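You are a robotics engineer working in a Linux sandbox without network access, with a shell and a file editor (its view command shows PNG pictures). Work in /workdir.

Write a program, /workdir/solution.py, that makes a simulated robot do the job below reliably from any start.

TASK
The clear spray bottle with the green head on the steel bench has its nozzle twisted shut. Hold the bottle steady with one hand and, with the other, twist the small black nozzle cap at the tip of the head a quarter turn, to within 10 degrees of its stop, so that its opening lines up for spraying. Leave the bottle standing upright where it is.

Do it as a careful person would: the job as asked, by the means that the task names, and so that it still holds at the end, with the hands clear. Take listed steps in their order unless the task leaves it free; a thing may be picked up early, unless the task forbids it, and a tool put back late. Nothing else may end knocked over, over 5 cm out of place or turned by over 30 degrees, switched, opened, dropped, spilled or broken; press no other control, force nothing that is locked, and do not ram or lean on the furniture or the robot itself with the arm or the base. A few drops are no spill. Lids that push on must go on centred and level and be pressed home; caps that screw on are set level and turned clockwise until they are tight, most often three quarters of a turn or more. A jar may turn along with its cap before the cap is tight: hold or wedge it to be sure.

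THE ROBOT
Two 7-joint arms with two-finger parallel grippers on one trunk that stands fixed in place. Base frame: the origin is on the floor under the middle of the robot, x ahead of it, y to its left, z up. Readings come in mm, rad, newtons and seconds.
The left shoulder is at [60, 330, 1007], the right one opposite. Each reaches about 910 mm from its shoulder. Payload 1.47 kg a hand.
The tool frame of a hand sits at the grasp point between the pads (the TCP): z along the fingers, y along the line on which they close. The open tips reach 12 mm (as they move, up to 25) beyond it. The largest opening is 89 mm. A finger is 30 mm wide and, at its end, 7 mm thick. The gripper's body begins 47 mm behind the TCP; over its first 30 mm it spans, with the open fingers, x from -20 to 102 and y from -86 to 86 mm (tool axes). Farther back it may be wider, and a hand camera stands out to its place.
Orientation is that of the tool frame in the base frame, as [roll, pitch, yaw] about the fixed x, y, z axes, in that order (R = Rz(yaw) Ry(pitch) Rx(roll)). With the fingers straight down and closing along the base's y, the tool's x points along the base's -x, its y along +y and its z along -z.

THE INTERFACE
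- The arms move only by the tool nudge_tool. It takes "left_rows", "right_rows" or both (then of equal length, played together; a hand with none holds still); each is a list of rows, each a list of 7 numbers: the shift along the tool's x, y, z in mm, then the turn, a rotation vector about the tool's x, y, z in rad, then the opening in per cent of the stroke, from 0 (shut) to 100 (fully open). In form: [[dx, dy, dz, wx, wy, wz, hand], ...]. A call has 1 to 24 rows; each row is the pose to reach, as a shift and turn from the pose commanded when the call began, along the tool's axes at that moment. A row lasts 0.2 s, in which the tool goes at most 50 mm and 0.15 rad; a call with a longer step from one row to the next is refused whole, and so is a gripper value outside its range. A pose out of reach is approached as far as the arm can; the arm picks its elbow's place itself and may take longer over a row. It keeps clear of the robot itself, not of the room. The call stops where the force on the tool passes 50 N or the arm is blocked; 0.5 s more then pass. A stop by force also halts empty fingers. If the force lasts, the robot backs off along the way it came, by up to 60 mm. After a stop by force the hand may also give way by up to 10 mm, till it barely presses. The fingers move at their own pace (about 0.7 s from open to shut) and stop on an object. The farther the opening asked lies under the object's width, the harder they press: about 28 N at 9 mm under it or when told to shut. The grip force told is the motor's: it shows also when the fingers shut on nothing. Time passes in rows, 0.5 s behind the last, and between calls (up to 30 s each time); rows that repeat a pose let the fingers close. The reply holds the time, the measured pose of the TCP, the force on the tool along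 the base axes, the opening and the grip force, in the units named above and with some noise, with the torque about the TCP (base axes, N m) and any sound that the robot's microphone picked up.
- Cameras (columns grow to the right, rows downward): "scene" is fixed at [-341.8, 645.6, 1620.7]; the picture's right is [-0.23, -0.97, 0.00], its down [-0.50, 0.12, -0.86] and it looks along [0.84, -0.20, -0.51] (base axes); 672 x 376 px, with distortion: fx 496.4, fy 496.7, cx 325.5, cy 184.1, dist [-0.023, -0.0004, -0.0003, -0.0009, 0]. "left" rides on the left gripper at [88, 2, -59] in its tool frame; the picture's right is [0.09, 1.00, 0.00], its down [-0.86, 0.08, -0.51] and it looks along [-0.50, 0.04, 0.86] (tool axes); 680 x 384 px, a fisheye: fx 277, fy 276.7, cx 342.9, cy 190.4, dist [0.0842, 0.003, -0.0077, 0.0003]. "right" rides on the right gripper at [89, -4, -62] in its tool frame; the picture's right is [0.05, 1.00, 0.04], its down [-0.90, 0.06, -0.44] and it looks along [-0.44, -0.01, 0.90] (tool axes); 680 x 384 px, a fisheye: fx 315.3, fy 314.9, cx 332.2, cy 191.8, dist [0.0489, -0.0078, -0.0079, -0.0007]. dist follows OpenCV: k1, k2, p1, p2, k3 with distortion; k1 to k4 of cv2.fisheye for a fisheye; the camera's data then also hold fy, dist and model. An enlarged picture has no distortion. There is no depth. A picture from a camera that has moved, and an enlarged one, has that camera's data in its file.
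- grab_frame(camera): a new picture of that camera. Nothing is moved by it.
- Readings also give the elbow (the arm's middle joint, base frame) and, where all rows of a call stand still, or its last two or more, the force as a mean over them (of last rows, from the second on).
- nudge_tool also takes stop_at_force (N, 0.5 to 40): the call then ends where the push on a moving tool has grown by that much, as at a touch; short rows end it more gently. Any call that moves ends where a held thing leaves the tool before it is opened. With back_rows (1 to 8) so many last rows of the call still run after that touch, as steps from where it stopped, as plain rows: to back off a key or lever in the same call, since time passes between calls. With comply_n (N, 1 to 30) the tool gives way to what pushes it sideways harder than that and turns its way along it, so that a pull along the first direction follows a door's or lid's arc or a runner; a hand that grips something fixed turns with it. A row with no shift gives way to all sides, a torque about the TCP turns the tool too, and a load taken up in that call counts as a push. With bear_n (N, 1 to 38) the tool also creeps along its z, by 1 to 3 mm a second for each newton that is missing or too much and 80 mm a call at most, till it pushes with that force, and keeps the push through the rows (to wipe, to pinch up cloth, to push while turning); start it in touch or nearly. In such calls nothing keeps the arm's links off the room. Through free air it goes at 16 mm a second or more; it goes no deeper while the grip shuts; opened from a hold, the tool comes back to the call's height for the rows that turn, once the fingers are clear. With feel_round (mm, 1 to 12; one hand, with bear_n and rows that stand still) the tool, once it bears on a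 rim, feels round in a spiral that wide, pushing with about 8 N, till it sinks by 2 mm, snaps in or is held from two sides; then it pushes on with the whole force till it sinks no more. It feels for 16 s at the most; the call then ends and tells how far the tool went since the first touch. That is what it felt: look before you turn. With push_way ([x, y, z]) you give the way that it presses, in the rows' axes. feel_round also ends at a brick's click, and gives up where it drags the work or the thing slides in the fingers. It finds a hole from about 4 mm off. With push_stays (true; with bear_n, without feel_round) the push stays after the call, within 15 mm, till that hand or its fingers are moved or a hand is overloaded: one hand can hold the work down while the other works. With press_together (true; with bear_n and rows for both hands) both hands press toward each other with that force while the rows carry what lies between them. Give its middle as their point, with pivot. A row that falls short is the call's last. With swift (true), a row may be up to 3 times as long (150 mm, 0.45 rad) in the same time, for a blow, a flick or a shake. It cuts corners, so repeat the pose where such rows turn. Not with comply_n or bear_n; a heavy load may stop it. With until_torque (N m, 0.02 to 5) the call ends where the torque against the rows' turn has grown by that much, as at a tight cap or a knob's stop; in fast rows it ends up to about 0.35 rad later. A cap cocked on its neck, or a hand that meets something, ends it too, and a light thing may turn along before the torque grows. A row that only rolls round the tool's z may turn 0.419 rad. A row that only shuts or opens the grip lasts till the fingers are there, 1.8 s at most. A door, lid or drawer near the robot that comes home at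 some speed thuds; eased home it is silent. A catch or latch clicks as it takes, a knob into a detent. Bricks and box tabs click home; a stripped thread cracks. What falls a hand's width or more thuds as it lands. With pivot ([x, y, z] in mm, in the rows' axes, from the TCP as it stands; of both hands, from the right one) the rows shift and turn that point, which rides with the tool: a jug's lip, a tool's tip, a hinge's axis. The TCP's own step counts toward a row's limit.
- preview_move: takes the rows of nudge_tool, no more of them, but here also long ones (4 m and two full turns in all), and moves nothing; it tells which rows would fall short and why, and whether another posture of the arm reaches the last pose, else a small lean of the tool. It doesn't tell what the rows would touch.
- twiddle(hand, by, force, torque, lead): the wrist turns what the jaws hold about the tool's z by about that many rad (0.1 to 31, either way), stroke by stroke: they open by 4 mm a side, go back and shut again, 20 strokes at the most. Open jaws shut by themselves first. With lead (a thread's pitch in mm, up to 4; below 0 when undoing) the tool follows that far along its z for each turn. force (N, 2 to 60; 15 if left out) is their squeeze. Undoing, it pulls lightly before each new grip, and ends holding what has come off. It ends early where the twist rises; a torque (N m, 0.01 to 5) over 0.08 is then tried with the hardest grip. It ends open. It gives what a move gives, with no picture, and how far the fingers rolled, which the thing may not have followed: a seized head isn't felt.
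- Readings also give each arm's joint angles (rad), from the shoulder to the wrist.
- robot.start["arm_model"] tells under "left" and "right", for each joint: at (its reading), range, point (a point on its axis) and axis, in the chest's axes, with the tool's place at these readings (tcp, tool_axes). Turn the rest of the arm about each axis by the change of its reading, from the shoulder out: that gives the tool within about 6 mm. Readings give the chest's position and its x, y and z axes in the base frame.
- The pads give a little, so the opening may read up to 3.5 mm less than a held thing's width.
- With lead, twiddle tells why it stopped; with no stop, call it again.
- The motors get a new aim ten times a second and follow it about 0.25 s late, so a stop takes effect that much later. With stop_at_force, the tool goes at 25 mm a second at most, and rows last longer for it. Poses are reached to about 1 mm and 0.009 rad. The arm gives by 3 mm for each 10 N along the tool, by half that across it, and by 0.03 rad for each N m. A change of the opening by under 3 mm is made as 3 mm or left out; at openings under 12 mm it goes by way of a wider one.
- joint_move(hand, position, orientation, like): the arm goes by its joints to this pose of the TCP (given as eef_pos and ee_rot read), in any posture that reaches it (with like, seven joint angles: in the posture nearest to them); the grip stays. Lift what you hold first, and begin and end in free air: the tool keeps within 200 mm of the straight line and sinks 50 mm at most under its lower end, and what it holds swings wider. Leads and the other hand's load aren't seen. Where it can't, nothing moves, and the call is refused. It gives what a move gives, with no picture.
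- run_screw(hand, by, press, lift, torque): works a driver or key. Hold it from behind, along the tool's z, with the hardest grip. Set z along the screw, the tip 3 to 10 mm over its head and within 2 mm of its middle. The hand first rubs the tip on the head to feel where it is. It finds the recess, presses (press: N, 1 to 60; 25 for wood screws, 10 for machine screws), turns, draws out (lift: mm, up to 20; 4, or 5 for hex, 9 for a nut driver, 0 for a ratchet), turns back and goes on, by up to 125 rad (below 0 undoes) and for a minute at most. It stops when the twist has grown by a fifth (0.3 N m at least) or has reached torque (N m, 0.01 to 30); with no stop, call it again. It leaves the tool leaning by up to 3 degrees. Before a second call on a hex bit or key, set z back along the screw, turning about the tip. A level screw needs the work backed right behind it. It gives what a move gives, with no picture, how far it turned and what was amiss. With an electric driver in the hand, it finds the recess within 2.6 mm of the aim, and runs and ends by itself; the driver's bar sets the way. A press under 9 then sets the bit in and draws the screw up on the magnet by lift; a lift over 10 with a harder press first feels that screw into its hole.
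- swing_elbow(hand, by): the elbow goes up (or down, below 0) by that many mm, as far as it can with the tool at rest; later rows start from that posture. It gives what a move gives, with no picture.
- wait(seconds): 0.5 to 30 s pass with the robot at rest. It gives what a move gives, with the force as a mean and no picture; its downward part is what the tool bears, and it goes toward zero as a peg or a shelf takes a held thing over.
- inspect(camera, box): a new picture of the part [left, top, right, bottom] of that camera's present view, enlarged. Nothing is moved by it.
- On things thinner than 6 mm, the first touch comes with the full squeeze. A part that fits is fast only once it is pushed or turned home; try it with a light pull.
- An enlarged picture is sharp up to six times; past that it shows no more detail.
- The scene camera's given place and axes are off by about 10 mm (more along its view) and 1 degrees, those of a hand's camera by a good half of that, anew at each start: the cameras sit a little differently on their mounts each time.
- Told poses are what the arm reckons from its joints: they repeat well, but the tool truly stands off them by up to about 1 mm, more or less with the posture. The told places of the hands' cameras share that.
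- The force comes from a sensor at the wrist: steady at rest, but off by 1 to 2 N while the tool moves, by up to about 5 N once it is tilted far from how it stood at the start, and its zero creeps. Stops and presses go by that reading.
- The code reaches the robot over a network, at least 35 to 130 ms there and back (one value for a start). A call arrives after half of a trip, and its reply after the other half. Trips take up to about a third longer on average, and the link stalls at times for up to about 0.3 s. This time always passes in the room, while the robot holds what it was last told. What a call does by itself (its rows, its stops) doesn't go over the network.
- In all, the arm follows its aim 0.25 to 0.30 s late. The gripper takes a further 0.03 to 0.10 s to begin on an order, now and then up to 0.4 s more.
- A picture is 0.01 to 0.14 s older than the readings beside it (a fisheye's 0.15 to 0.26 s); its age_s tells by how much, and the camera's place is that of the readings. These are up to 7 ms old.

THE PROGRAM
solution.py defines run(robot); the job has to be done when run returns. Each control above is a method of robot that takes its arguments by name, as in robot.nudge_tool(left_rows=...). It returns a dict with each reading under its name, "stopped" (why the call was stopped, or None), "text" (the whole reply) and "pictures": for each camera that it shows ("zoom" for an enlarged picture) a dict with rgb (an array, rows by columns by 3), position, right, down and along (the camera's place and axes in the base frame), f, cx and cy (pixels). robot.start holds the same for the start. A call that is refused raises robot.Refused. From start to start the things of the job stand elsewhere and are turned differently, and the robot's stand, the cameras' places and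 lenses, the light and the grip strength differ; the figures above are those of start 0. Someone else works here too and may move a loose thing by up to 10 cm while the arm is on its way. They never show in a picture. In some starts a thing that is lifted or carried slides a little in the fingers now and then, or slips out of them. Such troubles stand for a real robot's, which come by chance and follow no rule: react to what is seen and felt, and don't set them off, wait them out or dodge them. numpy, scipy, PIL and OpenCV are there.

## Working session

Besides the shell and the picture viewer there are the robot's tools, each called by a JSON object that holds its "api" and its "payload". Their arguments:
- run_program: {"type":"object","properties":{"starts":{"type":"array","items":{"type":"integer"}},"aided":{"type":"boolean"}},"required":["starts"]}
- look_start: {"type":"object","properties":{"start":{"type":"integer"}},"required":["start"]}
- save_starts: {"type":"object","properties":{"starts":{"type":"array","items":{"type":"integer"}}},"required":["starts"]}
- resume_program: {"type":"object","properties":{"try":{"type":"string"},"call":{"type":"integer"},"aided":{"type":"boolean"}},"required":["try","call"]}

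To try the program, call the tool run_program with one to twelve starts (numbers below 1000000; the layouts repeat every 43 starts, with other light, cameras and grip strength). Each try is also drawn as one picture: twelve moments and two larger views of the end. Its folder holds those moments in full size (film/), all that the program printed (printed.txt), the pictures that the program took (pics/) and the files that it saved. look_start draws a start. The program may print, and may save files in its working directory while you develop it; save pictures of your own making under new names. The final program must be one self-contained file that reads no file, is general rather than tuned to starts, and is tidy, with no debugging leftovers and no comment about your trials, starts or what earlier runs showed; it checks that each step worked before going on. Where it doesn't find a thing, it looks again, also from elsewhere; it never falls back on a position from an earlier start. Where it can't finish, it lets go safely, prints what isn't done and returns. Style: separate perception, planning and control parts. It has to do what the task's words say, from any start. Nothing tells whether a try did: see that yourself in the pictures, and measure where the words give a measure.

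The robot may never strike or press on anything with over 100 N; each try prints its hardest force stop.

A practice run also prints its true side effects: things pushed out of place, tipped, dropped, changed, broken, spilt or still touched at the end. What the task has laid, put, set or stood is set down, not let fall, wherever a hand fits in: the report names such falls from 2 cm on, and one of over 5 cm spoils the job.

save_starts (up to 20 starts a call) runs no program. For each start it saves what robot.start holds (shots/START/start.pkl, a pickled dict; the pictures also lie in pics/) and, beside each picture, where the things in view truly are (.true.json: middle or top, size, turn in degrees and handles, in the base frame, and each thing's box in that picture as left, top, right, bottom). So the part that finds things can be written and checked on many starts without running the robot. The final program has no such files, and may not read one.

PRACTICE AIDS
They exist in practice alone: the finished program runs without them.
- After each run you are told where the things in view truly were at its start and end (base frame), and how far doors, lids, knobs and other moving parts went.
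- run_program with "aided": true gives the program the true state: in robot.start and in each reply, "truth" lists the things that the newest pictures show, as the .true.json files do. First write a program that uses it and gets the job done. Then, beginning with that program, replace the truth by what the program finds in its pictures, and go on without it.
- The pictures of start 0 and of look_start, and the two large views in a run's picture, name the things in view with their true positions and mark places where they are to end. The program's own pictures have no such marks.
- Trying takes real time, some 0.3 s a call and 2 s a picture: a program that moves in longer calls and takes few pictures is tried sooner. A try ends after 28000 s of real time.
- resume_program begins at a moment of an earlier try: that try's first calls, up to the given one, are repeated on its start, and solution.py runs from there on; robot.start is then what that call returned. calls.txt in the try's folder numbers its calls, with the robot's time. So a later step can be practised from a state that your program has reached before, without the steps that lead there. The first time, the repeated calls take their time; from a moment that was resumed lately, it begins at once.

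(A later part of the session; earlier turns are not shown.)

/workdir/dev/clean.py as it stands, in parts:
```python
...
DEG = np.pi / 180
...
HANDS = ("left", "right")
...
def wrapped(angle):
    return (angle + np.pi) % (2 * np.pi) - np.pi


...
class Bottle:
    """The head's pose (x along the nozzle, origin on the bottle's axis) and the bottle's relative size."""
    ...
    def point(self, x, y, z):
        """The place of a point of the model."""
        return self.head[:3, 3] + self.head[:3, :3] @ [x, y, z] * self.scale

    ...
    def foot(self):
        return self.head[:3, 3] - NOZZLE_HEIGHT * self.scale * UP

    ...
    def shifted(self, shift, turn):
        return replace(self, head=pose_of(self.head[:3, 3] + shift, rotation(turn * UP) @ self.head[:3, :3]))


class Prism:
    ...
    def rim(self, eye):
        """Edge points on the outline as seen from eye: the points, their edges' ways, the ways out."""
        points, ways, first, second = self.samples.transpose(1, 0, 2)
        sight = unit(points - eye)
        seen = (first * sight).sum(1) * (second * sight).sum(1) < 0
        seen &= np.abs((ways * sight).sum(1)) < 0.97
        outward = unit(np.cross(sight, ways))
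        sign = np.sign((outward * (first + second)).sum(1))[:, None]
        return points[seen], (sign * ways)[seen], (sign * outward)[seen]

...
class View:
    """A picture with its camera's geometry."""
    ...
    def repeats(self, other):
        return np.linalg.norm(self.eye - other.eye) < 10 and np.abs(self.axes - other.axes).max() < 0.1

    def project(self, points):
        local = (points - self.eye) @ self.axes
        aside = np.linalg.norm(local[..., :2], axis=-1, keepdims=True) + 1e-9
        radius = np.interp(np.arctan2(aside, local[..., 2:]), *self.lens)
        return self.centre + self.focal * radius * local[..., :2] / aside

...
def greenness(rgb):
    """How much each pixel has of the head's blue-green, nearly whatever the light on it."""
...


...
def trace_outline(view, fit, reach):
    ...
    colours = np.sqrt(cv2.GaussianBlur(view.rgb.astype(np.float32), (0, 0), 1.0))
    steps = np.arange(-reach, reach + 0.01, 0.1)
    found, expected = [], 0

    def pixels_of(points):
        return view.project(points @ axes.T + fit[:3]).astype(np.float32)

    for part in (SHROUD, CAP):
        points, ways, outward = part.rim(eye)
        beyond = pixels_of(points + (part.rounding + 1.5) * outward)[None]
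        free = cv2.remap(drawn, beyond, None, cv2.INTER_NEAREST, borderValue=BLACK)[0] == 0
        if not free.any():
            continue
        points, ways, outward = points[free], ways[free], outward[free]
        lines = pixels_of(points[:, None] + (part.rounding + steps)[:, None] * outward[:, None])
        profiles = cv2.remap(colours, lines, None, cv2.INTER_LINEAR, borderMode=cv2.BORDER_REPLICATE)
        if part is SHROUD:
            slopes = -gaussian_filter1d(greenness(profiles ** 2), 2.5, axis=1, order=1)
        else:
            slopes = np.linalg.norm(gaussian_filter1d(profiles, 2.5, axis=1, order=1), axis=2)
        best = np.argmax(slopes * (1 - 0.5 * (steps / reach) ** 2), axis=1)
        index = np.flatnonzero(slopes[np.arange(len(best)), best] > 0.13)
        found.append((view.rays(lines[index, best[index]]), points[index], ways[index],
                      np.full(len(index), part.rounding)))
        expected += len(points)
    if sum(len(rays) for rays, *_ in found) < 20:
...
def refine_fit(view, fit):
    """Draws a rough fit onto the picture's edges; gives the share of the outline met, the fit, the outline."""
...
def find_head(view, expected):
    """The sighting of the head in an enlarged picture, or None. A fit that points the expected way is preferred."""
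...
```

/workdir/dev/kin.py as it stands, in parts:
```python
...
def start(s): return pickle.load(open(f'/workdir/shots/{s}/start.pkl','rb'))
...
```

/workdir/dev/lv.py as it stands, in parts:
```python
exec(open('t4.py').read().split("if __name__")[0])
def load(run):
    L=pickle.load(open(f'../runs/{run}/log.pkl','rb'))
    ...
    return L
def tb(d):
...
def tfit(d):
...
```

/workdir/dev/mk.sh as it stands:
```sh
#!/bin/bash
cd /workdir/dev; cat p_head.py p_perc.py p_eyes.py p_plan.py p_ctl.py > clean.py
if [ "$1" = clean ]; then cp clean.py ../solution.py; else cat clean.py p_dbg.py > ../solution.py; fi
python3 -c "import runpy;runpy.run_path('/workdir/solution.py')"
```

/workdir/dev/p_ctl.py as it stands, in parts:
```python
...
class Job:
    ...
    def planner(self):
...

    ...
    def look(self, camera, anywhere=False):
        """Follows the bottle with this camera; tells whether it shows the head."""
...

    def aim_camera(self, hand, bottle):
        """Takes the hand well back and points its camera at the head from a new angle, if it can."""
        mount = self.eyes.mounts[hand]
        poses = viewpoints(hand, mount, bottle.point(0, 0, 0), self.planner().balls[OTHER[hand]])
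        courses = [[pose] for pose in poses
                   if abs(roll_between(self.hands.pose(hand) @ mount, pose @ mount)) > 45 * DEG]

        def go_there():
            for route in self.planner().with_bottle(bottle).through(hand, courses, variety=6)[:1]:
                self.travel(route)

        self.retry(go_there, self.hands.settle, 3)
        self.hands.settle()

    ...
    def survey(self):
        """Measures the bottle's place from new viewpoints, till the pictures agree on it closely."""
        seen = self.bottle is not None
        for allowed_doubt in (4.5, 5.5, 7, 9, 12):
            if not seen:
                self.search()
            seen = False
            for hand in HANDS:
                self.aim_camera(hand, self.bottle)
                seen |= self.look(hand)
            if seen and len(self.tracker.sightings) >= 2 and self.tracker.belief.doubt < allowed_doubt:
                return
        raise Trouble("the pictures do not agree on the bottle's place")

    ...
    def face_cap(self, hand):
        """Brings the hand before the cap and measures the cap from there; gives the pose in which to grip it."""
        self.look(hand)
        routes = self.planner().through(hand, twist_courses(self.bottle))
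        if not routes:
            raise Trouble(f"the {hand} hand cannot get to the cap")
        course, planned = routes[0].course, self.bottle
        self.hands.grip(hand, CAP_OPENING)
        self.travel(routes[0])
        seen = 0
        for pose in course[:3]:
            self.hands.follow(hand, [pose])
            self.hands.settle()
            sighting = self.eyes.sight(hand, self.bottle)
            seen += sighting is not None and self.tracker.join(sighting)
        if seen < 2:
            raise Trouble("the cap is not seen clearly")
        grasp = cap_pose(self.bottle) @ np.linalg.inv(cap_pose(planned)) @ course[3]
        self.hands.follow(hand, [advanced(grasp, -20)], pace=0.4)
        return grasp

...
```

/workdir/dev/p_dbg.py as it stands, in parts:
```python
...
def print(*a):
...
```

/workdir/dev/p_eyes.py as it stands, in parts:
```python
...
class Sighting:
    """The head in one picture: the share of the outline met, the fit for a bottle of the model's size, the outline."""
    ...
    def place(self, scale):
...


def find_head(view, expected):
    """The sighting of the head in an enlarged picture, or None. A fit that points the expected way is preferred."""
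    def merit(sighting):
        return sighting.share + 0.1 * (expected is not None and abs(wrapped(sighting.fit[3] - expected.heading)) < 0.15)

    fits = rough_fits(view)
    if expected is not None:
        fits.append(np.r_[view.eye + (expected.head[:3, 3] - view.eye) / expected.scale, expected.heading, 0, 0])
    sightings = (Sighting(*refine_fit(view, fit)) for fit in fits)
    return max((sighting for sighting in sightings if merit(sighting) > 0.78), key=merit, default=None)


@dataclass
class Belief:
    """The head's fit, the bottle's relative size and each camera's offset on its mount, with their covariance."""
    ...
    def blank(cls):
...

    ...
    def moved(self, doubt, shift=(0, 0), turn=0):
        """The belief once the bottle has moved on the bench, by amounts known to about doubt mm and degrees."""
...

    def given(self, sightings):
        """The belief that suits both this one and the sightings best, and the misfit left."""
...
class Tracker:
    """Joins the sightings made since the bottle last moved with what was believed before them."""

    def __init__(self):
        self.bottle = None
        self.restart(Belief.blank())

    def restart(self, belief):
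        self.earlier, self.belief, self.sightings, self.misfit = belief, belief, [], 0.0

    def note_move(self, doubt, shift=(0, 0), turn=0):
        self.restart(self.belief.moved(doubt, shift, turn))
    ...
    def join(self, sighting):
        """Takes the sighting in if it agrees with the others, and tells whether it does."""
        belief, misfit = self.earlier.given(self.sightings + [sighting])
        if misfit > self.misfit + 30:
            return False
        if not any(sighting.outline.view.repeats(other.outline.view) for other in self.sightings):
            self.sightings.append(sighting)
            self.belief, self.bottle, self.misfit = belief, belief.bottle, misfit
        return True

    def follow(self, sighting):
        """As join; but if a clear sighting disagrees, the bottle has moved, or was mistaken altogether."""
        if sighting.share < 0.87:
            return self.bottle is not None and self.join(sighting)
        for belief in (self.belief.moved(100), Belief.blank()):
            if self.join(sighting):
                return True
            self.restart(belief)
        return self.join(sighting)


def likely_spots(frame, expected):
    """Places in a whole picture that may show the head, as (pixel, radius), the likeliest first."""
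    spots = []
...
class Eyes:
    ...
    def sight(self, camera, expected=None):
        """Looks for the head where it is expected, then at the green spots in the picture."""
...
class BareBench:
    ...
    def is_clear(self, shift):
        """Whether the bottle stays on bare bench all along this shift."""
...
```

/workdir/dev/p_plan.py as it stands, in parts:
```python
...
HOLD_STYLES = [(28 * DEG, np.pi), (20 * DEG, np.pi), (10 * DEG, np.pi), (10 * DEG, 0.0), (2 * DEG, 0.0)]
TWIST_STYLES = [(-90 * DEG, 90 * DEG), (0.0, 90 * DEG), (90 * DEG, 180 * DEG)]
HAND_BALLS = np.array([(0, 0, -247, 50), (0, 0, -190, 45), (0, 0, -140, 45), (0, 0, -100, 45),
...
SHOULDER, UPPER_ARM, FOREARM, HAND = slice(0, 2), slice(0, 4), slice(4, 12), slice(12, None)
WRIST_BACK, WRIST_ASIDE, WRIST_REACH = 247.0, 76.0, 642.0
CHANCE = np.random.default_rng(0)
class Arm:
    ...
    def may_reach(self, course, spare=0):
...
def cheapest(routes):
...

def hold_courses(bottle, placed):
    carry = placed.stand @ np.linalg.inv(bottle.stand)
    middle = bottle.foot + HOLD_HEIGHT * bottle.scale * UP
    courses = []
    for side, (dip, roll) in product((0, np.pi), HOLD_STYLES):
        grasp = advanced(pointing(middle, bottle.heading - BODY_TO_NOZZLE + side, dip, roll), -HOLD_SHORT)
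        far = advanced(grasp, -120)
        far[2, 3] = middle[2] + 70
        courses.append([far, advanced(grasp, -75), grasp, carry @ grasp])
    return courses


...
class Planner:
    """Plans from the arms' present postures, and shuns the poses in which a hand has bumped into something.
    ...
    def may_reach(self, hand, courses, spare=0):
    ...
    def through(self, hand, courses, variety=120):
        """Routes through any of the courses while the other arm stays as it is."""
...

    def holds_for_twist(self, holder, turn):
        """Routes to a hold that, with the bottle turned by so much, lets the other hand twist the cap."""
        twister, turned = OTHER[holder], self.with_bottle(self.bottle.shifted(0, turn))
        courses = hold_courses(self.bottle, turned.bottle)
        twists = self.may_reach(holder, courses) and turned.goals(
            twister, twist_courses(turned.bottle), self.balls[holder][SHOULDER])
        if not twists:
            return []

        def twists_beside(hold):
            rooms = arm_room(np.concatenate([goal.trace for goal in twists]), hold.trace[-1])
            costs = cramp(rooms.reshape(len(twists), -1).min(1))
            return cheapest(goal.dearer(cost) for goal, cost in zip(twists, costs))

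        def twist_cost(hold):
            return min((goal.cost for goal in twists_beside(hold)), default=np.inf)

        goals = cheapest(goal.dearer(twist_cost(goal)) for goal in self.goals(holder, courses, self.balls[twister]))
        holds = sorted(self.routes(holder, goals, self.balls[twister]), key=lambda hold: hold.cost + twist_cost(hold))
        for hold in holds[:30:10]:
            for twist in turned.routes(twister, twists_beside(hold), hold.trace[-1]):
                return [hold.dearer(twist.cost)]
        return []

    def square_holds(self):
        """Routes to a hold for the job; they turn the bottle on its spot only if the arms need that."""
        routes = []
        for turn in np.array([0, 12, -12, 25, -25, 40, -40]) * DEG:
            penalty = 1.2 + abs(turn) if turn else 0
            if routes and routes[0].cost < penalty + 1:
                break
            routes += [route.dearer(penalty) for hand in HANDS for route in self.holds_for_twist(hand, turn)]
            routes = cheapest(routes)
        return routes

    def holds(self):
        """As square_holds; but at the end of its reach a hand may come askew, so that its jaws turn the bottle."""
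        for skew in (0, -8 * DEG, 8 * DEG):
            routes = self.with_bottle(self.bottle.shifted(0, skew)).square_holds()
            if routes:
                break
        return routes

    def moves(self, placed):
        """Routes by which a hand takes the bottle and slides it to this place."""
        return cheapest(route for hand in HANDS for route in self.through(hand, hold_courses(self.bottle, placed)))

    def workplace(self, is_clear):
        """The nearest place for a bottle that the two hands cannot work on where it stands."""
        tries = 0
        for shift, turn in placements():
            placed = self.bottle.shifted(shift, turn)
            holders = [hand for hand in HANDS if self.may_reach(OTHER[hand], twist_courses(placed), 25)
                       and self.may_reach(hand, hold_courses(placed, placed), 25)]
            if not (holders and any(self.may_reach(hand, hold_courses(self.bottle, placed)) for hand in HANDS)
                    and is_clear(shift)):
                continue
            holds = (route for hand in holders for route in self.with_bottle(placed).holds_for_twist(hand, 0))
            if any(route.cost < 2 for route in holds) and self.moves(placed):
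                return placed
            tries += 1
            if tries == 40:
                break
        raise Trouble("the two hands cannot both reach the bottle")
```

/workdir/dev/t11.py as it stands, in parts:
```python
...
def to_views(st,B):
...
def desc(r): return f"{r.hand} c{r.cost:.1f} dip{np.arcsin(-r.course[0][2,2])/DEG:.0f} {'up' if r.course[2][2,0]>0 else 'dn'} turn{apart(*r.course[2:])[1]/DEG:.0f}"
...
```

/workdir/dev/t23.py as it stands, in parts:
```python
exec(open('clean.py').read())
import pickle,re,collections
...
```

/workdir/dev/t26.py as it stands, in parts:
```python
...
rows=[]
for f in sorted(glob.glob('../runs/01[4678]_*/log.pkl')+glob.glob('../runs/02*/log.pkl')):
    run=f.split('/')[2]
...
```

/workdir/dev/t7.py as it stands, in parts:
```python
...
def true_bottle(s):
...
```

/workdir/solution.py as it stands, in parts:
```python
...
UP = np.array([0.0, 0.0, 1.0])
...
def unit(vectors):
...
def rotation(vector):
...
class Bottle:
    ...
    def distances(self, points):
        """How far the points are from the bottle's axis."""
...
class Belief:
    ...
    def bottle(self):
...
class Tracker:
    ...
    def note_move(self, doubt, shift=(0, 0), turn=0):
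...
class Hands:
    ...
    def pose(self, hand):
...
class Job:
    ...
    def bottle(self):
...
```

```bash
cd /workdir/dev && python3 - <<'EOF'
s=open('p_plan.py').read()
def rep(a,b,n=1):
    global s
    assert s.count(a)==n,(a,s.count(a)); s=s.replace(a,b)
a=s.index('    def holds(self):');b=s.index('    def moves(self')
s=s[:a]+s[b:]
rep('def square_holds','def holds')
rep("247.0, 76.0, 642.0","247.0, 76.0, 640.0")
rep('''def hold_courses(bottle, placed):
''','''def hold_courses(bottle, placed, skew=0.0):
    """Ways to grip the flat sides of the body: from afar, from near by, at it, and with the bottle placed."""
''')
rep("""    for side, (dip, roll) in product((0, np.pi), HOLD_STYLES):
""","""    for side, (dip, roll) in product((skew, skew + np.pi), HOLD_STYLES):
""")
rep("""TWIST_STYLES =""","""HOLD_SKEWS = (0.0, -8 * DEG, 8 * DEG)
TWIST_STYLES =""")
rep('''        """Routes by which a hand takes the bottle and slides it to this place."""
        return cheapest(route for hand in HANDS for route in self.through(hand, hold_courses(self.bottle, placed)))
''','''        """Routes by which a hand slides the bottle to this place; it grips askew only if its reach demands that."""
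        for skew in HOLD_SKEWS:
            courses = hold_courses(self.bottle, placed, skew)
            routes = cheapest(route for hand in HANDS for route in self.through(hand, courses))
            if routes:
                break
        return routes
''')
rep("""            if not (holders and any(self.may_reach(hand, hold_courses(self.bottle, placed)) for hand in HANDS)
                    and is_clear(shift)):
                continue
""","""            movers = (hand for hand, skew in product(HANDS, HOLD_SKEWS)
                      if self.may_reach(hand, hold_courses(self.bottle, placed, skew), 5))
            if not (holders and any(movers) and is_clear(shift)):
                continue
""")
open('p_plan.py','w').write(s)

s=open('p_eyes.py').read()
rep("""    sightings = (Sighting(*refine_fit(view, fit)) for fit in fits)
    return max((sighting for sighting in sightings if merit(sighting) > 0.78), key=merit, default=None)
""","""    sightings = (Sighting(*refine_fit(view, fit)) for fit in fits)
    upright = (sighting for sighting in sightings if np.linalg.norm(sighting.fit[4:]) < 8 * DEG)
    return max((sighting for sighting in upright if merit(sighting) > 0.78), key=merit, default=None)
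""")
rep('''    """Joins the sightings made since the bottle last moved with what was believed before them."""
''','''    """Joins the sightings made since the bottle last moved with what was believed before them."""
    MISFIT_PER_SIGHTING = 30
''')
rep("self.misfit + 30","self.misfit + self.MISFIT_PER_SIGHTING")
rep("""        for belief in (self.belief.moved(100), Belief.blank()):
            if self.join(sighting):
                return True
            self.restart(belief)
        return self.join(sighting)
""","""        if self.join(sighting):
            return True
        for belief in (self.belief.moved(100), Belief.blank()):
            if belief.given([sighting])[1] < self.MISFIT_PER_SIGHTING:
                self.restart(belief)
                return self.join(sighting)
        return False
""")
open('p_eyes.py','w').write(s)

s=open('p_ctl.py').read()
rep('''    def aim_camera(self, hand, bottle):''','''    def look_at_held(self, camera):
        """As look, for a bottle that cannot have moved."""
        sighting = self.eyes.sight(camera, self.bottle)
        return sighting is not None and self.tracker.join(sighting)

    def aim_camera(self, hand, bottle):''')
rep("""        self.look(hand)
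        routes = self.planner().through(hand, twist""","""        self.look_at_held(hand)
        routes = self.planner().through(hand, twist""")
rep("""            sighting = self.eyes.sight(hand, self.bottle)
            seen += sighting is not None and self.tracker.join(sighting)
""","""            seen += self.look_at_held(hand)
""")
open('p_ctl.py','w').write(s)
EOF
./mk.sh; cat > t27.py <<'EOF'
exec(open('t11.py').read().split("\nif __name")[0])
rng=np.random.default_rng(int(sys.argv[1]))
for k in range(int(sys.argv[2])):
    s=rng.integers(43);st=start(s);B=true_bottle(s);a=rng.uniform(0,7);B=B.shifted(rng.uniform(30,100)*np.array([np.cos(a),np.sin(a),0]),rng.uniform(-20,20)*DEG);A,Q,cs=to_views(st,B)
    t=time.time();P=Planner(A,Q,B,[]);o=[desc(r) for r in P.holds()[:1]]
    if not o:
        try: W=P.workplace(lambda x:True);o=['WORK',(W.head-B.head)[:2,3].round(),round(wrapped(W.heading-B.heading)/DEG)]
        except Trouble: o='FAIL'
    print(f'{s:2d} {B.foot.round()} {B.heading/DEG%360:4.0f} v{np.round(cs,1)}',o,'%.1fs'%(time.time()-t),flush=True)
EOF
(timeout 550 python3 t27.py 0 50 > o0.txt & timeout 550 python3 t27.py 1 50 > o1.txt; wait); cat o0.txt o1.txt | wc -l; sort -n o0.txt o1.txt | grep "FAIL\|WORK\| c[3-9]"
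```

```text
100
 0 [524. 782. 819.]  234 v[0.1 0.1 0.1 0.1] ['WORK', array([-160., -277.]), 0] 4.3s
 7 [744. 131. 801.]   86 v[0.1 0.  0.  0.1] ['WORK', array([0., 0.]), 40] 3.6s
15 [810.  36. 911.]  208 v[0.1 0.1 0.  0.1] ['WORK', array([0., 0.]), -20] 3.6s
17 [ 345. -207.  883.]  145 v[0.1 0.  0.  0. ] ['WORK', array([0., 0.]), 20] 8.6s
18 [669.  55. 908.]   81 v[0.1 0.1 0.  0.1] ['WORK', array([0., 0.]), 20] 2.9s
22 [778.  89. 876.]  215 v[0.1 0.1 0.  0. ] ['WORK', array([0., 0.]), 20] 3.6s
23 [679. 103. 828.]   45 v[0.1 0.1 0.1 0.1] ['WORK', array([0., 0.]), 60] 3.3s
23 [775.  -9. 828.]   51 v[0.1 0.1 0.  0. ] ['WORK', array([0., 0.]), 60] 3.4s
23 [798.   9. 828.]   45 v[0.1 0.1 0.  0. ] ['WORK', array([-25.,  43.]), 60] 16.9s
26 [693. 136. 805.]   94 v[0.1 0.1 0.  0. ] ['WORK', array([0., 0.]), 20] 3.4s
27 [897. -87. 788.]   92 v[0.1 0.  0.1 0.1] FAIL 3.5s
29 [776. -72. 803.]  214 v[0.1 0.1 0.  0. ] ['WORK', array([0., 0.]), -20] 3.5s
```

```bash
cd /workdir/dev && cat > p_fake.py <<'EOF'

# FAKE: makes the program believe, for a while, that the bottle stands elsewhere
_hft = Job.hold_for_twist; _look = Job.look; FAKE = {}
def hold_for_twist(self):
    if not FAKE:
        rng = np.random.default_rng(int(self.bottle.foot[0] * 100))
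        r = self.planner().holds()[0]; d = unit(r.course[2][:3, 2] * [1, 1, 0])
        shift = -rotation(rng.uniform(-70, 70) * DEG * UP) @ d * rng.uniform(40, 100)
        self.tracker.note_move(1, shift[:2], rng.uniform(-10, 10) * DEG)
        FAKE.update(until=rng.choice([250, 160, 100, 30]), hand=None)
        print('FAKE', shift, FAKE)
    return _hft(self)
def look(self, camera, anywhere=False):
    if FAKE and FAKE['until']:
        if min(self.bottle.distances([self.hands.pose(h)[:3, 3] for h in HANDS])) > FAKE['until']: return True
        FAKE['until'] = 0
    return _look(self, camera, anywhere)
Job.hold_for_twist = hold_for_twist; Job.look = look
EOF
./mk.sh; cat p_fake.py >> ../solution.py
```

```text
(no output)
```

{"api": "run_program", "payload": {"starts": [85,87,88,89,91,94,98,119,96,101], "aided": true}}

```text
start 85: the program ran to its end; ended at 190 s after 186 calls; force stops 0; side effects: none; picture: runs/022_start85/film.png
truly, at the start (base frame, mm): spray bottle middle [736.0, -74.0, 1033.0], turned -12.0 degrees; spray nozzle middle [716.0, -23.0, 1199.0], turned to 0.0 degrees (shut 0.0, open 90.0)
truly, at the end (base frame, mm): spray bottle middle [737.0, -75.0, 1033.0], turned -12.0 degrees; spray nozzle middle [716.0, -24.0, 1199.0], turned to 89.9 degrees (shut 0.0, open 90.0); spray head middle [734.0, -69.0, 1176.0], turned -12.0 degrees; spray trigger middle [723.0, -41.0, 1168.0], turned to -0.0 degrees (shut 0.0, open 20.0)
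truly, parts that move: spray nozzle turns from 0 (shut) to 90 (open) degrees: 0 at the start, 0 to 89.9 on the way, 89.9 at the end; spray trigger turns from 0 (shut) to 20 (open) degrees: -0 at the start, -0 to -0 on the way, -0 at the end
FAKE [-68.93  15.38   0.  ] {'until': np.int64(100), 'hand': None}
Trying again: the bottle has moved.
TWISTED 90.0 True

start 87: the program ran to its end; ended at 177 s after 177 calls; force stops 0; side effects: none; picture: runs/022_start87/film.png
truly, at the start (base frame, mm): spray bottle middle [748.0, 137.0, 931.0], turned 14.0 degrees; spray nozzle middle [711.0, 170.0, 1080.0], turned to 0.0 degrees (shut 0.0, open 90.0)
truly, at the end (base frame, mm): spray bottle middle [748.0, 136.0, 931.0], turned 14.0 degrees; spray nozzle middle [712.0, 170.0, 1080.0], turned to 89.9 degrees (shut 0.0, open 90.0); spray trigger middle [724.0, 158.0, 1053.0], turned to -0.0 degrees (shut 0.0, open 20.0); spray head middle [744.0, 140.0, 1060.0], turned 14.0 degrees
truly, parts that move: spray nozzle turns from 0 (shut) to 90 (open) degrees: 0 at the start, 0 to 89.9 on the way, 89.9 at the end; spray trigger turns from 0 (shut) to 20 (open) degrees: -0 at the start, -0 to -0 on the way, -0 at the end; steel bench drawer slides from 0 (shut) to 581 (open) mm: 0 at the start, 0 to 0 on the way, 0 at the end
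FAKE [-27.03 -79.89   0.  ] {'until': np.int64(160), 'hand': None}
Trying again: the bottle has moved.
TWISTED 90.4 True

start 88: the program ran to its end; ended at 200 s after 186 calls; force stops 0; side effects: none; picture: runs/022_start88/film.png
truly, at the start (base frame, mm): spray bottle middle [564.0, 130.0, 1020.0], turned 21.0 degrees; spray nozzle middle [520.0, 161.0, 1184.0], turned to 0.0 degrees (shut 0.0, open 90.0); spray head middle [560.0, 134.0, 1161.0], turned 21.0 degrees; spray trigger middle [535.0, 151.0, 1153.0], turned to -0.0 degrees (shut 0.0, open 20.0)
truly, at the end (base frame, mm): spray bottle middle [565.0, 130.0, 1020.0], turned 21.0 degrees; spray nozzle middle [521.0, 161.0, 1184.0], turned to 90.0 degrees (shut 0.0, open 90.0); spray head middle [561.0, 133.0, 1161.0], turned 21.0 degrees; spray trigger middle [536.0, 150.0, 1153.0], turned to -0.0 degrees (shut 0.0, open 20.0)
truly, parts that move: spray nozzle turns from 0 (shut) to 90 (open) degrees: 0 at the start, 0 to 90 on the way, 90 at the end; spray trigger turns from 0 (shut) to 20 (open) degrees: -0 at the start, -0 to -0 on the way, -0 at the end
FAKE [-44.14 -59.35   0.  ] {'until': np.int64(100), 'hand': None}
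Trying again: the bottle has moved.
TWISTED 90.2 True

start 89: the program ran to its end; ended at 182 s after 179 calls; force stops 0; side effects: none; picture: runs/022_start89/film.png
truly, at the start (base frame, mm): spray bottle middle [793.0, 24.0, 925.0], turned 52.0 degrees; spray nozzle middle [744.0, 27.0, 1072.0], turned to 0.0 degrees (shut 0.0, open 90.0)
truly, at the end (base frame, mm): spray bottle middle [793.0, 24.0, 925.0], turned 52.0 degrees; spray nozzle middle [744.0, 28.0, 1072.0], turned to 89.9 degrees (shut 0.0, open 90.0)
truly, parts that move: spray nozzle turns from 0 (shut) to 90 (open) degrees: 0 at the start, 0 to 89.9 on the way, 89.9 at the end; dryer start button slides from 0 (shut) to 4 (open) mm: -0 at the start, -0 to -0 on the way, -0 at the end; spray trigger turns from 0 (shut) to 20 (open) degrees: -0 at the start, -0 to -0 on the way, -0 at the end; steel bench drawer slides from 0 (shut) to 575 (open) mm: 0 at the start, 0 to 0 on the way, 0 at the end
FAKE [-21.77 -40.95   0.  ] {'until': np.int64(160), 'hand': None}
Trying again: the bottle has moved.
TWISTED 90.4 True

start 91: the program ran to its end; ended at 189 s after 186 calls; force stops 0; side effects: none; picture: runs/022_start91/film.png
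truly, at the start (base frame, mm): spray bottle middle [792.0, -59.0, 913.0], turned -14.0 degrees; spray nozzle middle [775.0, -14.0, 1060.0], turned to 0.0 degrees (shut 0.0, open 90.0)
truly, at the end (base frame, mm): spray bottle middle [793.0, -60.0, 913.0], turned -14.0 degrees; spray nozzle middle [776.0, -14.0, 1060.0], turned to 90.0 degrees (shut 0.0, open 90.0)
truly, parts that move: spray nozzle turns from 0 (shut) to 90 (open) degrees: 0 at the start, 0 to 90 on the way, 90 at the end; spray trigger turns from 0 (shut) to 20 (open) degrees: -0 at the start, -0 to -0 on the way, -0 at the end; steel bench drawer slides from 0 (shut) to 573 (open) mm: 0 at the start, 0 to 0 on the way, 0 at the end
FAKE [-91.51 -21.28   0.  ] {'until': np.int64(30), 'hand': None}
Trying again: the bottle has moved.
TWISTED 90.5 True

start 94: the program ran to its end; ended at 158 s after 155 calls; force stops 0; side effects: none; picture: runs/022_start94/film.png
truly, at the start (base frame, mm): spray bottle middle [559.0, -30.0, 1041.0], turned -8.0 degrees; spray nozzle middle [535.0, 20.0, 1209.0], turned to 0.0 degrees (shut 0.0, open 90.0); spray trigger middle [543.0, 3.0, 1178.0], turned to -0.0 degrees (shut 0.0, open 20.0); spray head middle [556.0, -25.0, 1186.0], turned -8.0 degrees
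truly, at the end (base frame, mm): spray bottle middle [559.0, -30.0, 1041.0], turned -8.0 degrees; spray nozzle middle [535.0, 20.0, 1209.0], turned to 90.0 degrees (shut 0.0, open 90.0); spray head middle [557.0, -25.0, 1186.0], turned -8.0 degrees; spray trigger middle [543.0, 3.0, 1178.0], turned to -0.0 degrees (shut 0.0, open 20.0)
truly, parts that move: spray nozzle turns from 0 (shut) to 90 (open) degrees: 0 at the start, 0 to 90 on the way, 90 at the end; spray trigger turns from 0 (shut) to 20 (open) degrees: -0 at the start, -0 to -0 on the way, -0 at the end
FAKE [-59.35 -67.66   0.  ] {'until': np.int64(160), 'hand': None}
Trying again: the bottle has moved.
TWISTED 90.4 True

start 98: the program ran to its end; ended at 168 s after 185 calls; force stops 0; side effects: none; picture: runs/022_start98/film.png
truly, at the start (base frame, mm): spray bottle middle [705.0, -199.0, 908.0], turned -16.0 degrees; spray nozzle middle [690.0, -153.0, 1053.0], turned to 0.0 degrees (shut 0.0, open 90.0); spray trigger middle [695.0, -169.0, 1026.0], turned to -0.0 degrees (shut 0.0, open 20.0); spray head middle [704.0, -194.0, 1033.0], turned -16.0 degrees
truly, at the end (base frame, mm): spray bottle middle [705.0, -199.0, 908.0], turned -16.0 degrees; spray nozzle middle [691.0, -153.0, 1053.0], turned to 90.0 degrees (shut 0.0, open 90.0); spray head middle [704.0, -194.0, 1033.0], turned -16.0 degrees; spray trigger middle [696.0, -169.0, 1026.0], turned to -0.0 degrees (shut 0.0, open 20.0)
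truly, parts that move: spray nozzle turns from 0 (shut) to 90 (open) degrees: 0 at the start, 0 to 90 on the way, 90 at the end; spray trigger turns from 0 (shut) to 20 (open) degrees: -0 at the start, -0 to -0 on the way, -0 at the end; steel bench drawer slides from 0 (shut) to 562 (open) mm: 0 at the start, 0 to 0 on the way, 0 at the end
FAKE [-32.94 -42.6    0.  ] {'until': np.int64(250), 'hand': None}
Trying again: the bottle has moved.
TWISTED 90.4 True

start 119: the program ran to its end; ended at 170 s after 180 calls; force stops 0; side effects: none; picture: runs/022_start119/film.png
truly, at the start (base frame, mm): spray bottle middle [727.0, -24.0, 1046.0], turned 37.0 degrees; spray nozzle middle [675.0, -6.0, 1212.0], turned to 0.0 degrees (shut 0.0, open 90.0); spray trigger middle [693.0, -12.0, 1181.0], turned to -0.0 degrees (shut 0.0, open 20.0)
truly, at the end (base frame, mm): spray bottle middle [728.0, -23.0, 1046.0], turned 37.0 degrees; spray nozzle middle [676.0, -5.0, 1212.0], turned to 90.0 degrees (shut 0.0, open 90.0); spray trigger middle [694.0, -11.0, 1181.0], turned to -0.0 degrees (shut 0.0, open 20.0); spray head middle [723.0, -21.0, 1189.0], turned 37.0 degrees
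truly, parts that move: spray nozzle turns from 0 (shut) to 90 (open) degrees: 0 at the start, 0 to 90 on the way, 90 at the end; spray trigger turns from 0 (shut) to 20 (open) degrees: -0 at the start, -0 to -0 on the way, -0 at the end
FAKE [-36.67 -72.18   0.  ] {'until': np.int64(160), 'hand': None}
Trying again: the bottle has moved.
TWISTED 90.1 True

start 96: the program ran to its end; ended at 166 s after 164 calls; force stops 0; side effects: none; picture: runs/022_start96/film.png
truly, at the start (base frame, mm): spray bottle middle [588.0, -73.0, 1035.0], turned 66.0 degrees; spray nozzle middle [534.0, -82.0, 1202.0], turned to 0.0 degrees (shut 0.0, open 90.0); spray trigger middle [552.0, -79.0, 1170.0], turned to -0.0 degrees (shut 0.0, open 20.0); spray head middle [582.0, -74.0, 1179.0], turned 66.0 degrees
truly, at the end (base frame, mm): spray bottle middle [587.0, -72.0, 1035.0], turned 66.0 degrees; spray nozzle middle [533.0, -82.0, 1202.0], turned to 90.0 degrees (shut 0.0, open 90.0); spray trigger middle [552.0, -78.0, 1170.0], turned to -0.0 degrees (shut 0.0, open 20.0); spray head middle [582.0, -73.0, 1179.0], turned 66.0 degrees
truly, parts that move: spray nozzle turns from 0 (shut) to 90 (open) degrees: 0 at the start, 0 to 90 on the way, 90 at the end; spray trigger turns from 0 (shut) to 20 (open) degrees: -0 at the start, -0 to -0 on the way, -0 at the end
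FAKE [33.82 46.42  0.  ] {'until': np.int64(250), 'hand': None}
Trying again: the bottle has moved.
TWISTED 90.6 True

start 101: the program ran to its end; ended at 218 s after 234 calls; force stops 0; side effects: none; picture: runs/022_start101/film.png
truly, at the start (base frame, mm): spray bottle middle [755.0, 68.0, 1042.0], turned 95.0 degrees; spray nozzle middle [713.0, 33.0, 1208.0], turned to 0.0 degrees (shut 0.0, open 90.0)
truly, at the end (base frame, mm): spray bottle middle [755.0, 68.0, 1042.0], turned 96.0 degrees; spray nozzle middle [713.0, 33.0, 1208.0], turned to 90.0 degrees (shut 0.0, open 90.0); spray trigger middle [727.0, 45.0, 1177.0], turned to -0.0 degrees (shut 0.0, open 20.0); spray head middle [750.0, 64.0, 1185.0], turned 96.0 degrees
truly, parts that move: spray nozzle turns from 0 (shut) to 90 (open) degrees: 0 at the start, 0 to 90 on the way, 90 at the end; spray trigger turns from 0 (shut) to 20 (open) degrees: -0 at the start, -0 to -0 on the way, -0 at the end; dryer start button slides from 0 (shut) to 4 (open) mm: -0 at the start, -0 to -0 on the way, -0 at the end; steel bench drawer slides from 0 (shut) to 645 (open) mm: 0 at the start, 0 to 0 on the way, 0 at the end
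FAKE [-53.33  20.84   0.  ] {'until': np.int64(160), 'hand': None}
Trying again: the bottle has moved.
Trying again: the bottle is out of sight.
TWISTED 90.3 True
```

```bash
cd /workdir/runs && grep -B22 "out of sight" 022_start101/dbg.txt | cut -c1-200; grep -c "NONE" 02[012]_*/dbg.txt | grep -v ":0"
```

```text
  TRAVEL right cost 0.05 [ 0.38 -1.2  -0.77  2.47  1.09  0.92 -1.63] dev 0.01
   view 9 right NONE None
   view 10 right NONE None
  HOLDS 3.9s [('left', 0.37, 'dip 10 up 1 turn 0')]
> take_hold
> travel (None, array([-0.08,  0.24, -0.05,  1.47,  0.94,  1.27, -1.69])) (None, array([-0.16,  0.5 ,  0.03,  1.2 ,  1.14,  1.57, -1.7 ])) (None, array([-0.22,  0.75,  0.1 ,  1.04,  1.33,  1.56, -1.79
   view 11 right NONE None
   view 12 right NONE None
   view 13 left d427 share 0.97 hd 219.9
   locate n3 [ 752.59   68.95 1207.28] hd -140.3 lean 0.1 s 1.094 misfit 2.7 sd 3.6 ERR [ 0.72 -2.38 -0.8 ] true hd -141 tilt 0 now 0.0
   follow left t 93.4 [574.7, 196.9, 1287.2] F [0.2, 0.3, 0.6] Fo [0.3, -0.2, -0.4] tw -0.01 op 88.7 0.0  q [-0.01 -0.18 -0.02  1.68  0.85  1.17 -1.95] err 1.8 0.005
   view 14 right NONE None
   view 15 right NONE None
   view 16 left d284 share 1.00 hd -141.0
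   locate n3 [ 753.27   69.43 1206.43] hd -140.5 lean 0.3 s 1.094 misfit 4.1 sd 3.2 ERR [-0.09 -2.48 -1.87] true hd -141 tilt 0 now 0.0
   follow left t 98.0 [675.6, 230.6, 1158.1] F [0.1, 0.1, 0.4] Fo [0.6, 0.1, -0.7] tw -0.01 op 88.7 0.0  q [-0.07  0.24 -0.06  1.48  0.95  1.26 -1.7 ] err 0.6 0.003
   view 17 right NONE None
   view 18 right NONE None
   view 19 left NONE None
   view 20 left NONE None
   view 21 scene NONE None
   view 22 scene NONE None
Trying again: the bottle is out of sight.
020_start64/dbg.txt:1
020_start65/dbg.txt:4
020_start67/dbg.txt:2
020_start68/dbg.txt:1
021_start65/dbg.txt:2
021_start74/dbg.txt:1
021_start75/dbg.txt:1
022_start101/dbg.txt:14
022_start119/dbg.txt:1
022_start87/dbg.txt:2
022_start94/dbg.txt:1
022_start98/dbg.txt:3
```

View /workdir/runs/020_start60/film.png

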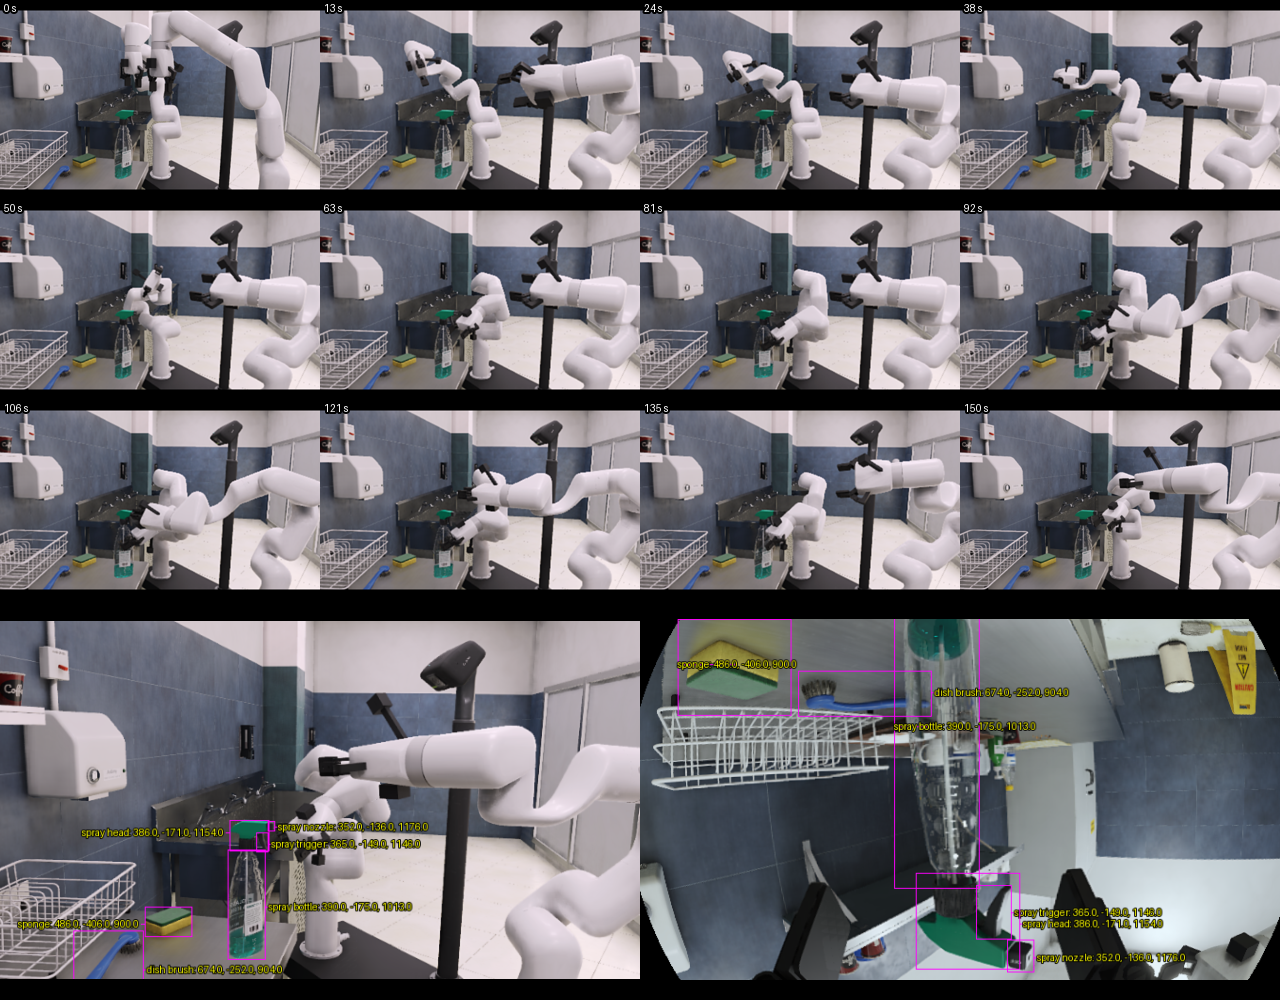

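```bash
cd /workdir/dev && grep -n "NONE" ../runs/022_start{87,98,119,94}/dbg.txt ../runs/021_start{65,75}/dbg.txt; python3 lv.py 022_start101:9 022_start101:19 022_start101:21
```

```text
../runs/022_start87/dbg.txt:12:   view 0 left NONE None
../runs/022_start87/dbg.txt:44:   view 6 left NONE None
../runs/022_start98/dbg.txt:14:   view 1 right NONE None
../runs/022_start98/dbg.txt:15:   view 2 right NONE None
../runs/022_start98/dbg.txt:16:   view 3 right NONE None
../runs/022_start119/dbg.txt:42:   view 4 left NONE None
../runs/022_start94/dbg.txt:37:   view 4 left NONE None
../runs/021_start65/dbg.txt:28:   view 3 right NONE None
../runs/021_start65/dbg.txt:29:   view 4 right NONE None
../runs/021_start75/dbg.txt:12:   view 0 left NONE None
022_start101:9 (680, 680, 3) [(0.61, -141, 667)] 650.0502873092338
022_start101:19 (680, 680, 3) [(0.0, 160, 196), (0.0, 16, 398), (0.0, 80, 351), (0.0, 180, 185), (0.0, -141, 169)] 169.26551063351863
022_start101:21 (378, 672, 3) [(0.48, -142, 765)] 820.4017578562208
```

View /workdir/v/z.png

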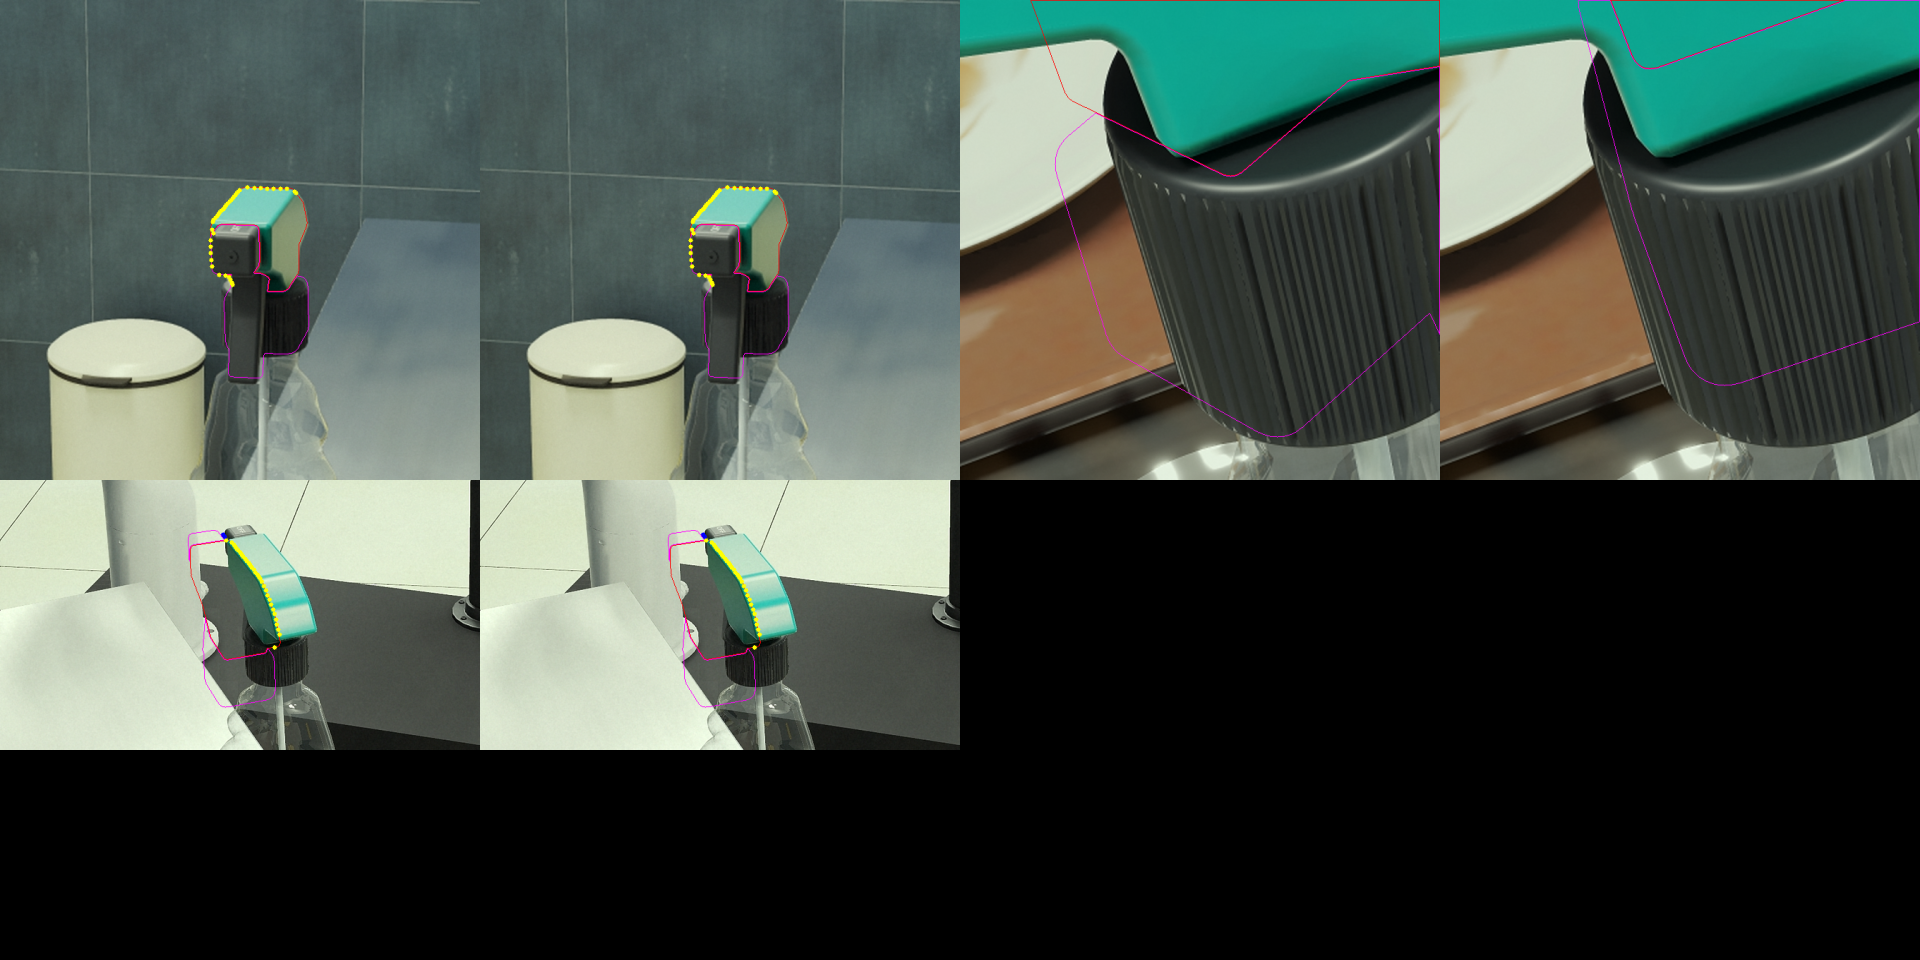

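```bash
cd /workdir/dev && cat > t28.py <<'EOF'
exec(open('lv.py').read().split("\nif __name__")[0])
import glob,os,sys
if not os.path.exists('set.pkl'):
    S=[]
    for f in sorted(glob.glob('../runs/01[4678]_*/log.pkl')+glob.glob('../runs/02*/log.pkl')):
        run=f.split('/')[2];L=load(run);kept=[]
        for i,d in enumerate(L['views']):
            if not d.get('truth') or 'spray nozzle' not in d['truth']: continue
            v=d['v'];B=tb(d);p=v.project(np.array([B.point(55,0,0),B.point(-30,0,-12),B.point(0,0,-26)]))
            if (p<0).any() or (p>v.rgb.shape[1::-1]).any() or any(v.repeats(k) for k in kept) or v.camera=='scene': continue
            kept.append(v);S.append((run,i,{k:x for k,x in d.items() if k not in('v','expb')}))
    pickle.dump(S,open('set.pkl','wb'));print(len(S));sys.exit()
S=pickle.load(open('set.pkl','rb'));src=open('clean.py').read()
G,K=float(sys.argv[1]),float(sys.argv[2])
src=src.replace("return points[seen], (sign * ways)[seen], (sign * outward)[seen]","facing = -np.minimum((first * sight).sum(1), (second * sight).sum(1))\n        return points[seen], (sign * ways)[seen], (sign * outward)[seen], facing[seen]")
src=src.replace("points, ways, outward = part.rim(eye)","points, ways, outward, facing = part.rim(eye)")
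src=src.replace("slopes = -gaussian_filter1d(greenness(profiles ** 2), 2.5, axis=1, order=1)","slopes = np.maximum(-gaussian_filter1d(greenness(profiles ** 2), 2.5, axis=1, order=1), K*(facing[free, None]<G)*np.linalg.norm(gaussian_filter1d(profiles, 2.5, axis=1, order=1), axis=2))")
exec(src);X=[]
for run,i,d in S:
    v=View.__new__(View);v.__dict__.update(d['view']);v.rgb=cv2.imdecode(v.rgb,1);a=np.linspace(0,1.4,2000);v.lens=(a,np.tan(a));d['v']=v
    r=find_head(v,d['exp'] and Bottle(*d['exp']));t=tfit(d);D=np.linalg.norm(t[:3]-v.eye)
    X.append([r.share,wrapped(r.fit[3]-t[3])/DEG,np.linalg.norm(r.fit[:3]-v.eye)/D,np.hypot(*r.fit[4:])/DEG,D] if r else [np.nan]*4+[D]);d['v']=None
X=np.array(X);np.save(f'X_{G}_{K}.npy',X);ok=~np.isnan(X[:,0]);np.set_printoptions(precision=2,suppress=True)
print(G,K,'none',(~ok).sum(),'none close',(~ok&(X[:,4]<230)).sum(),'unclear',(X[ok,0]<.87).sum(),'bad',((np.abs(X[ok,1])>5)|(np.abs(X[ok,2]-1)>.1)).sum(),'gross',(np.abs(X[ok,1])>15).sum());print(np.percentile(X[ok],[0,1,5,50,95,99,100],axis=0))
EOF
python3 t28.py; export OMP_NUM_THREADS=1; time (python3 t28.py 0 0 > o0.txt & python3 t28.py 0.35 1 > o1.txt; wait); cat o0.txt o1.txt
```

```text
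590
0.0 0.0 none 12 none close 0 unclear 35 bad 11 gross 0
[[   0.73   -5.98    0.91    0.01  166.54]
 [   0.79   -2.31    0.94    0.03  170.88]
 [   0.86   -1.51    0.97    0.09  182.5 ]
 [   0.98    0.14    1.01    0.6   453.99]
 [   1.      1.47    1.05    2.36  769.36]
 [   1.      2.16    1.11    5.13 1071.96]
 [   1.      5.68    1.2     7.57 1375.57]]
0.35 1.0 none 7 none close 0 unclear 32 bad 6 gross 0
[[   0.78   -5.98    0.91    0.01  166.54]
 [   0.82   -2.41    0.94    0.02  170.9 ]
 [   0.87   -1.53    0.97    0.09  182.63]
 [   0.97    0.14    1.01    0.6   459.76]
 [   1.      1.45    1.05    2.44  766.84]
 [   1.      2.14    1.09    5.24 1071.95]
 [   1.      4.87    1.2     6.59 1375.57]]
real	2m41.350s
user	4m43.501s
sys	0m28.889s
```

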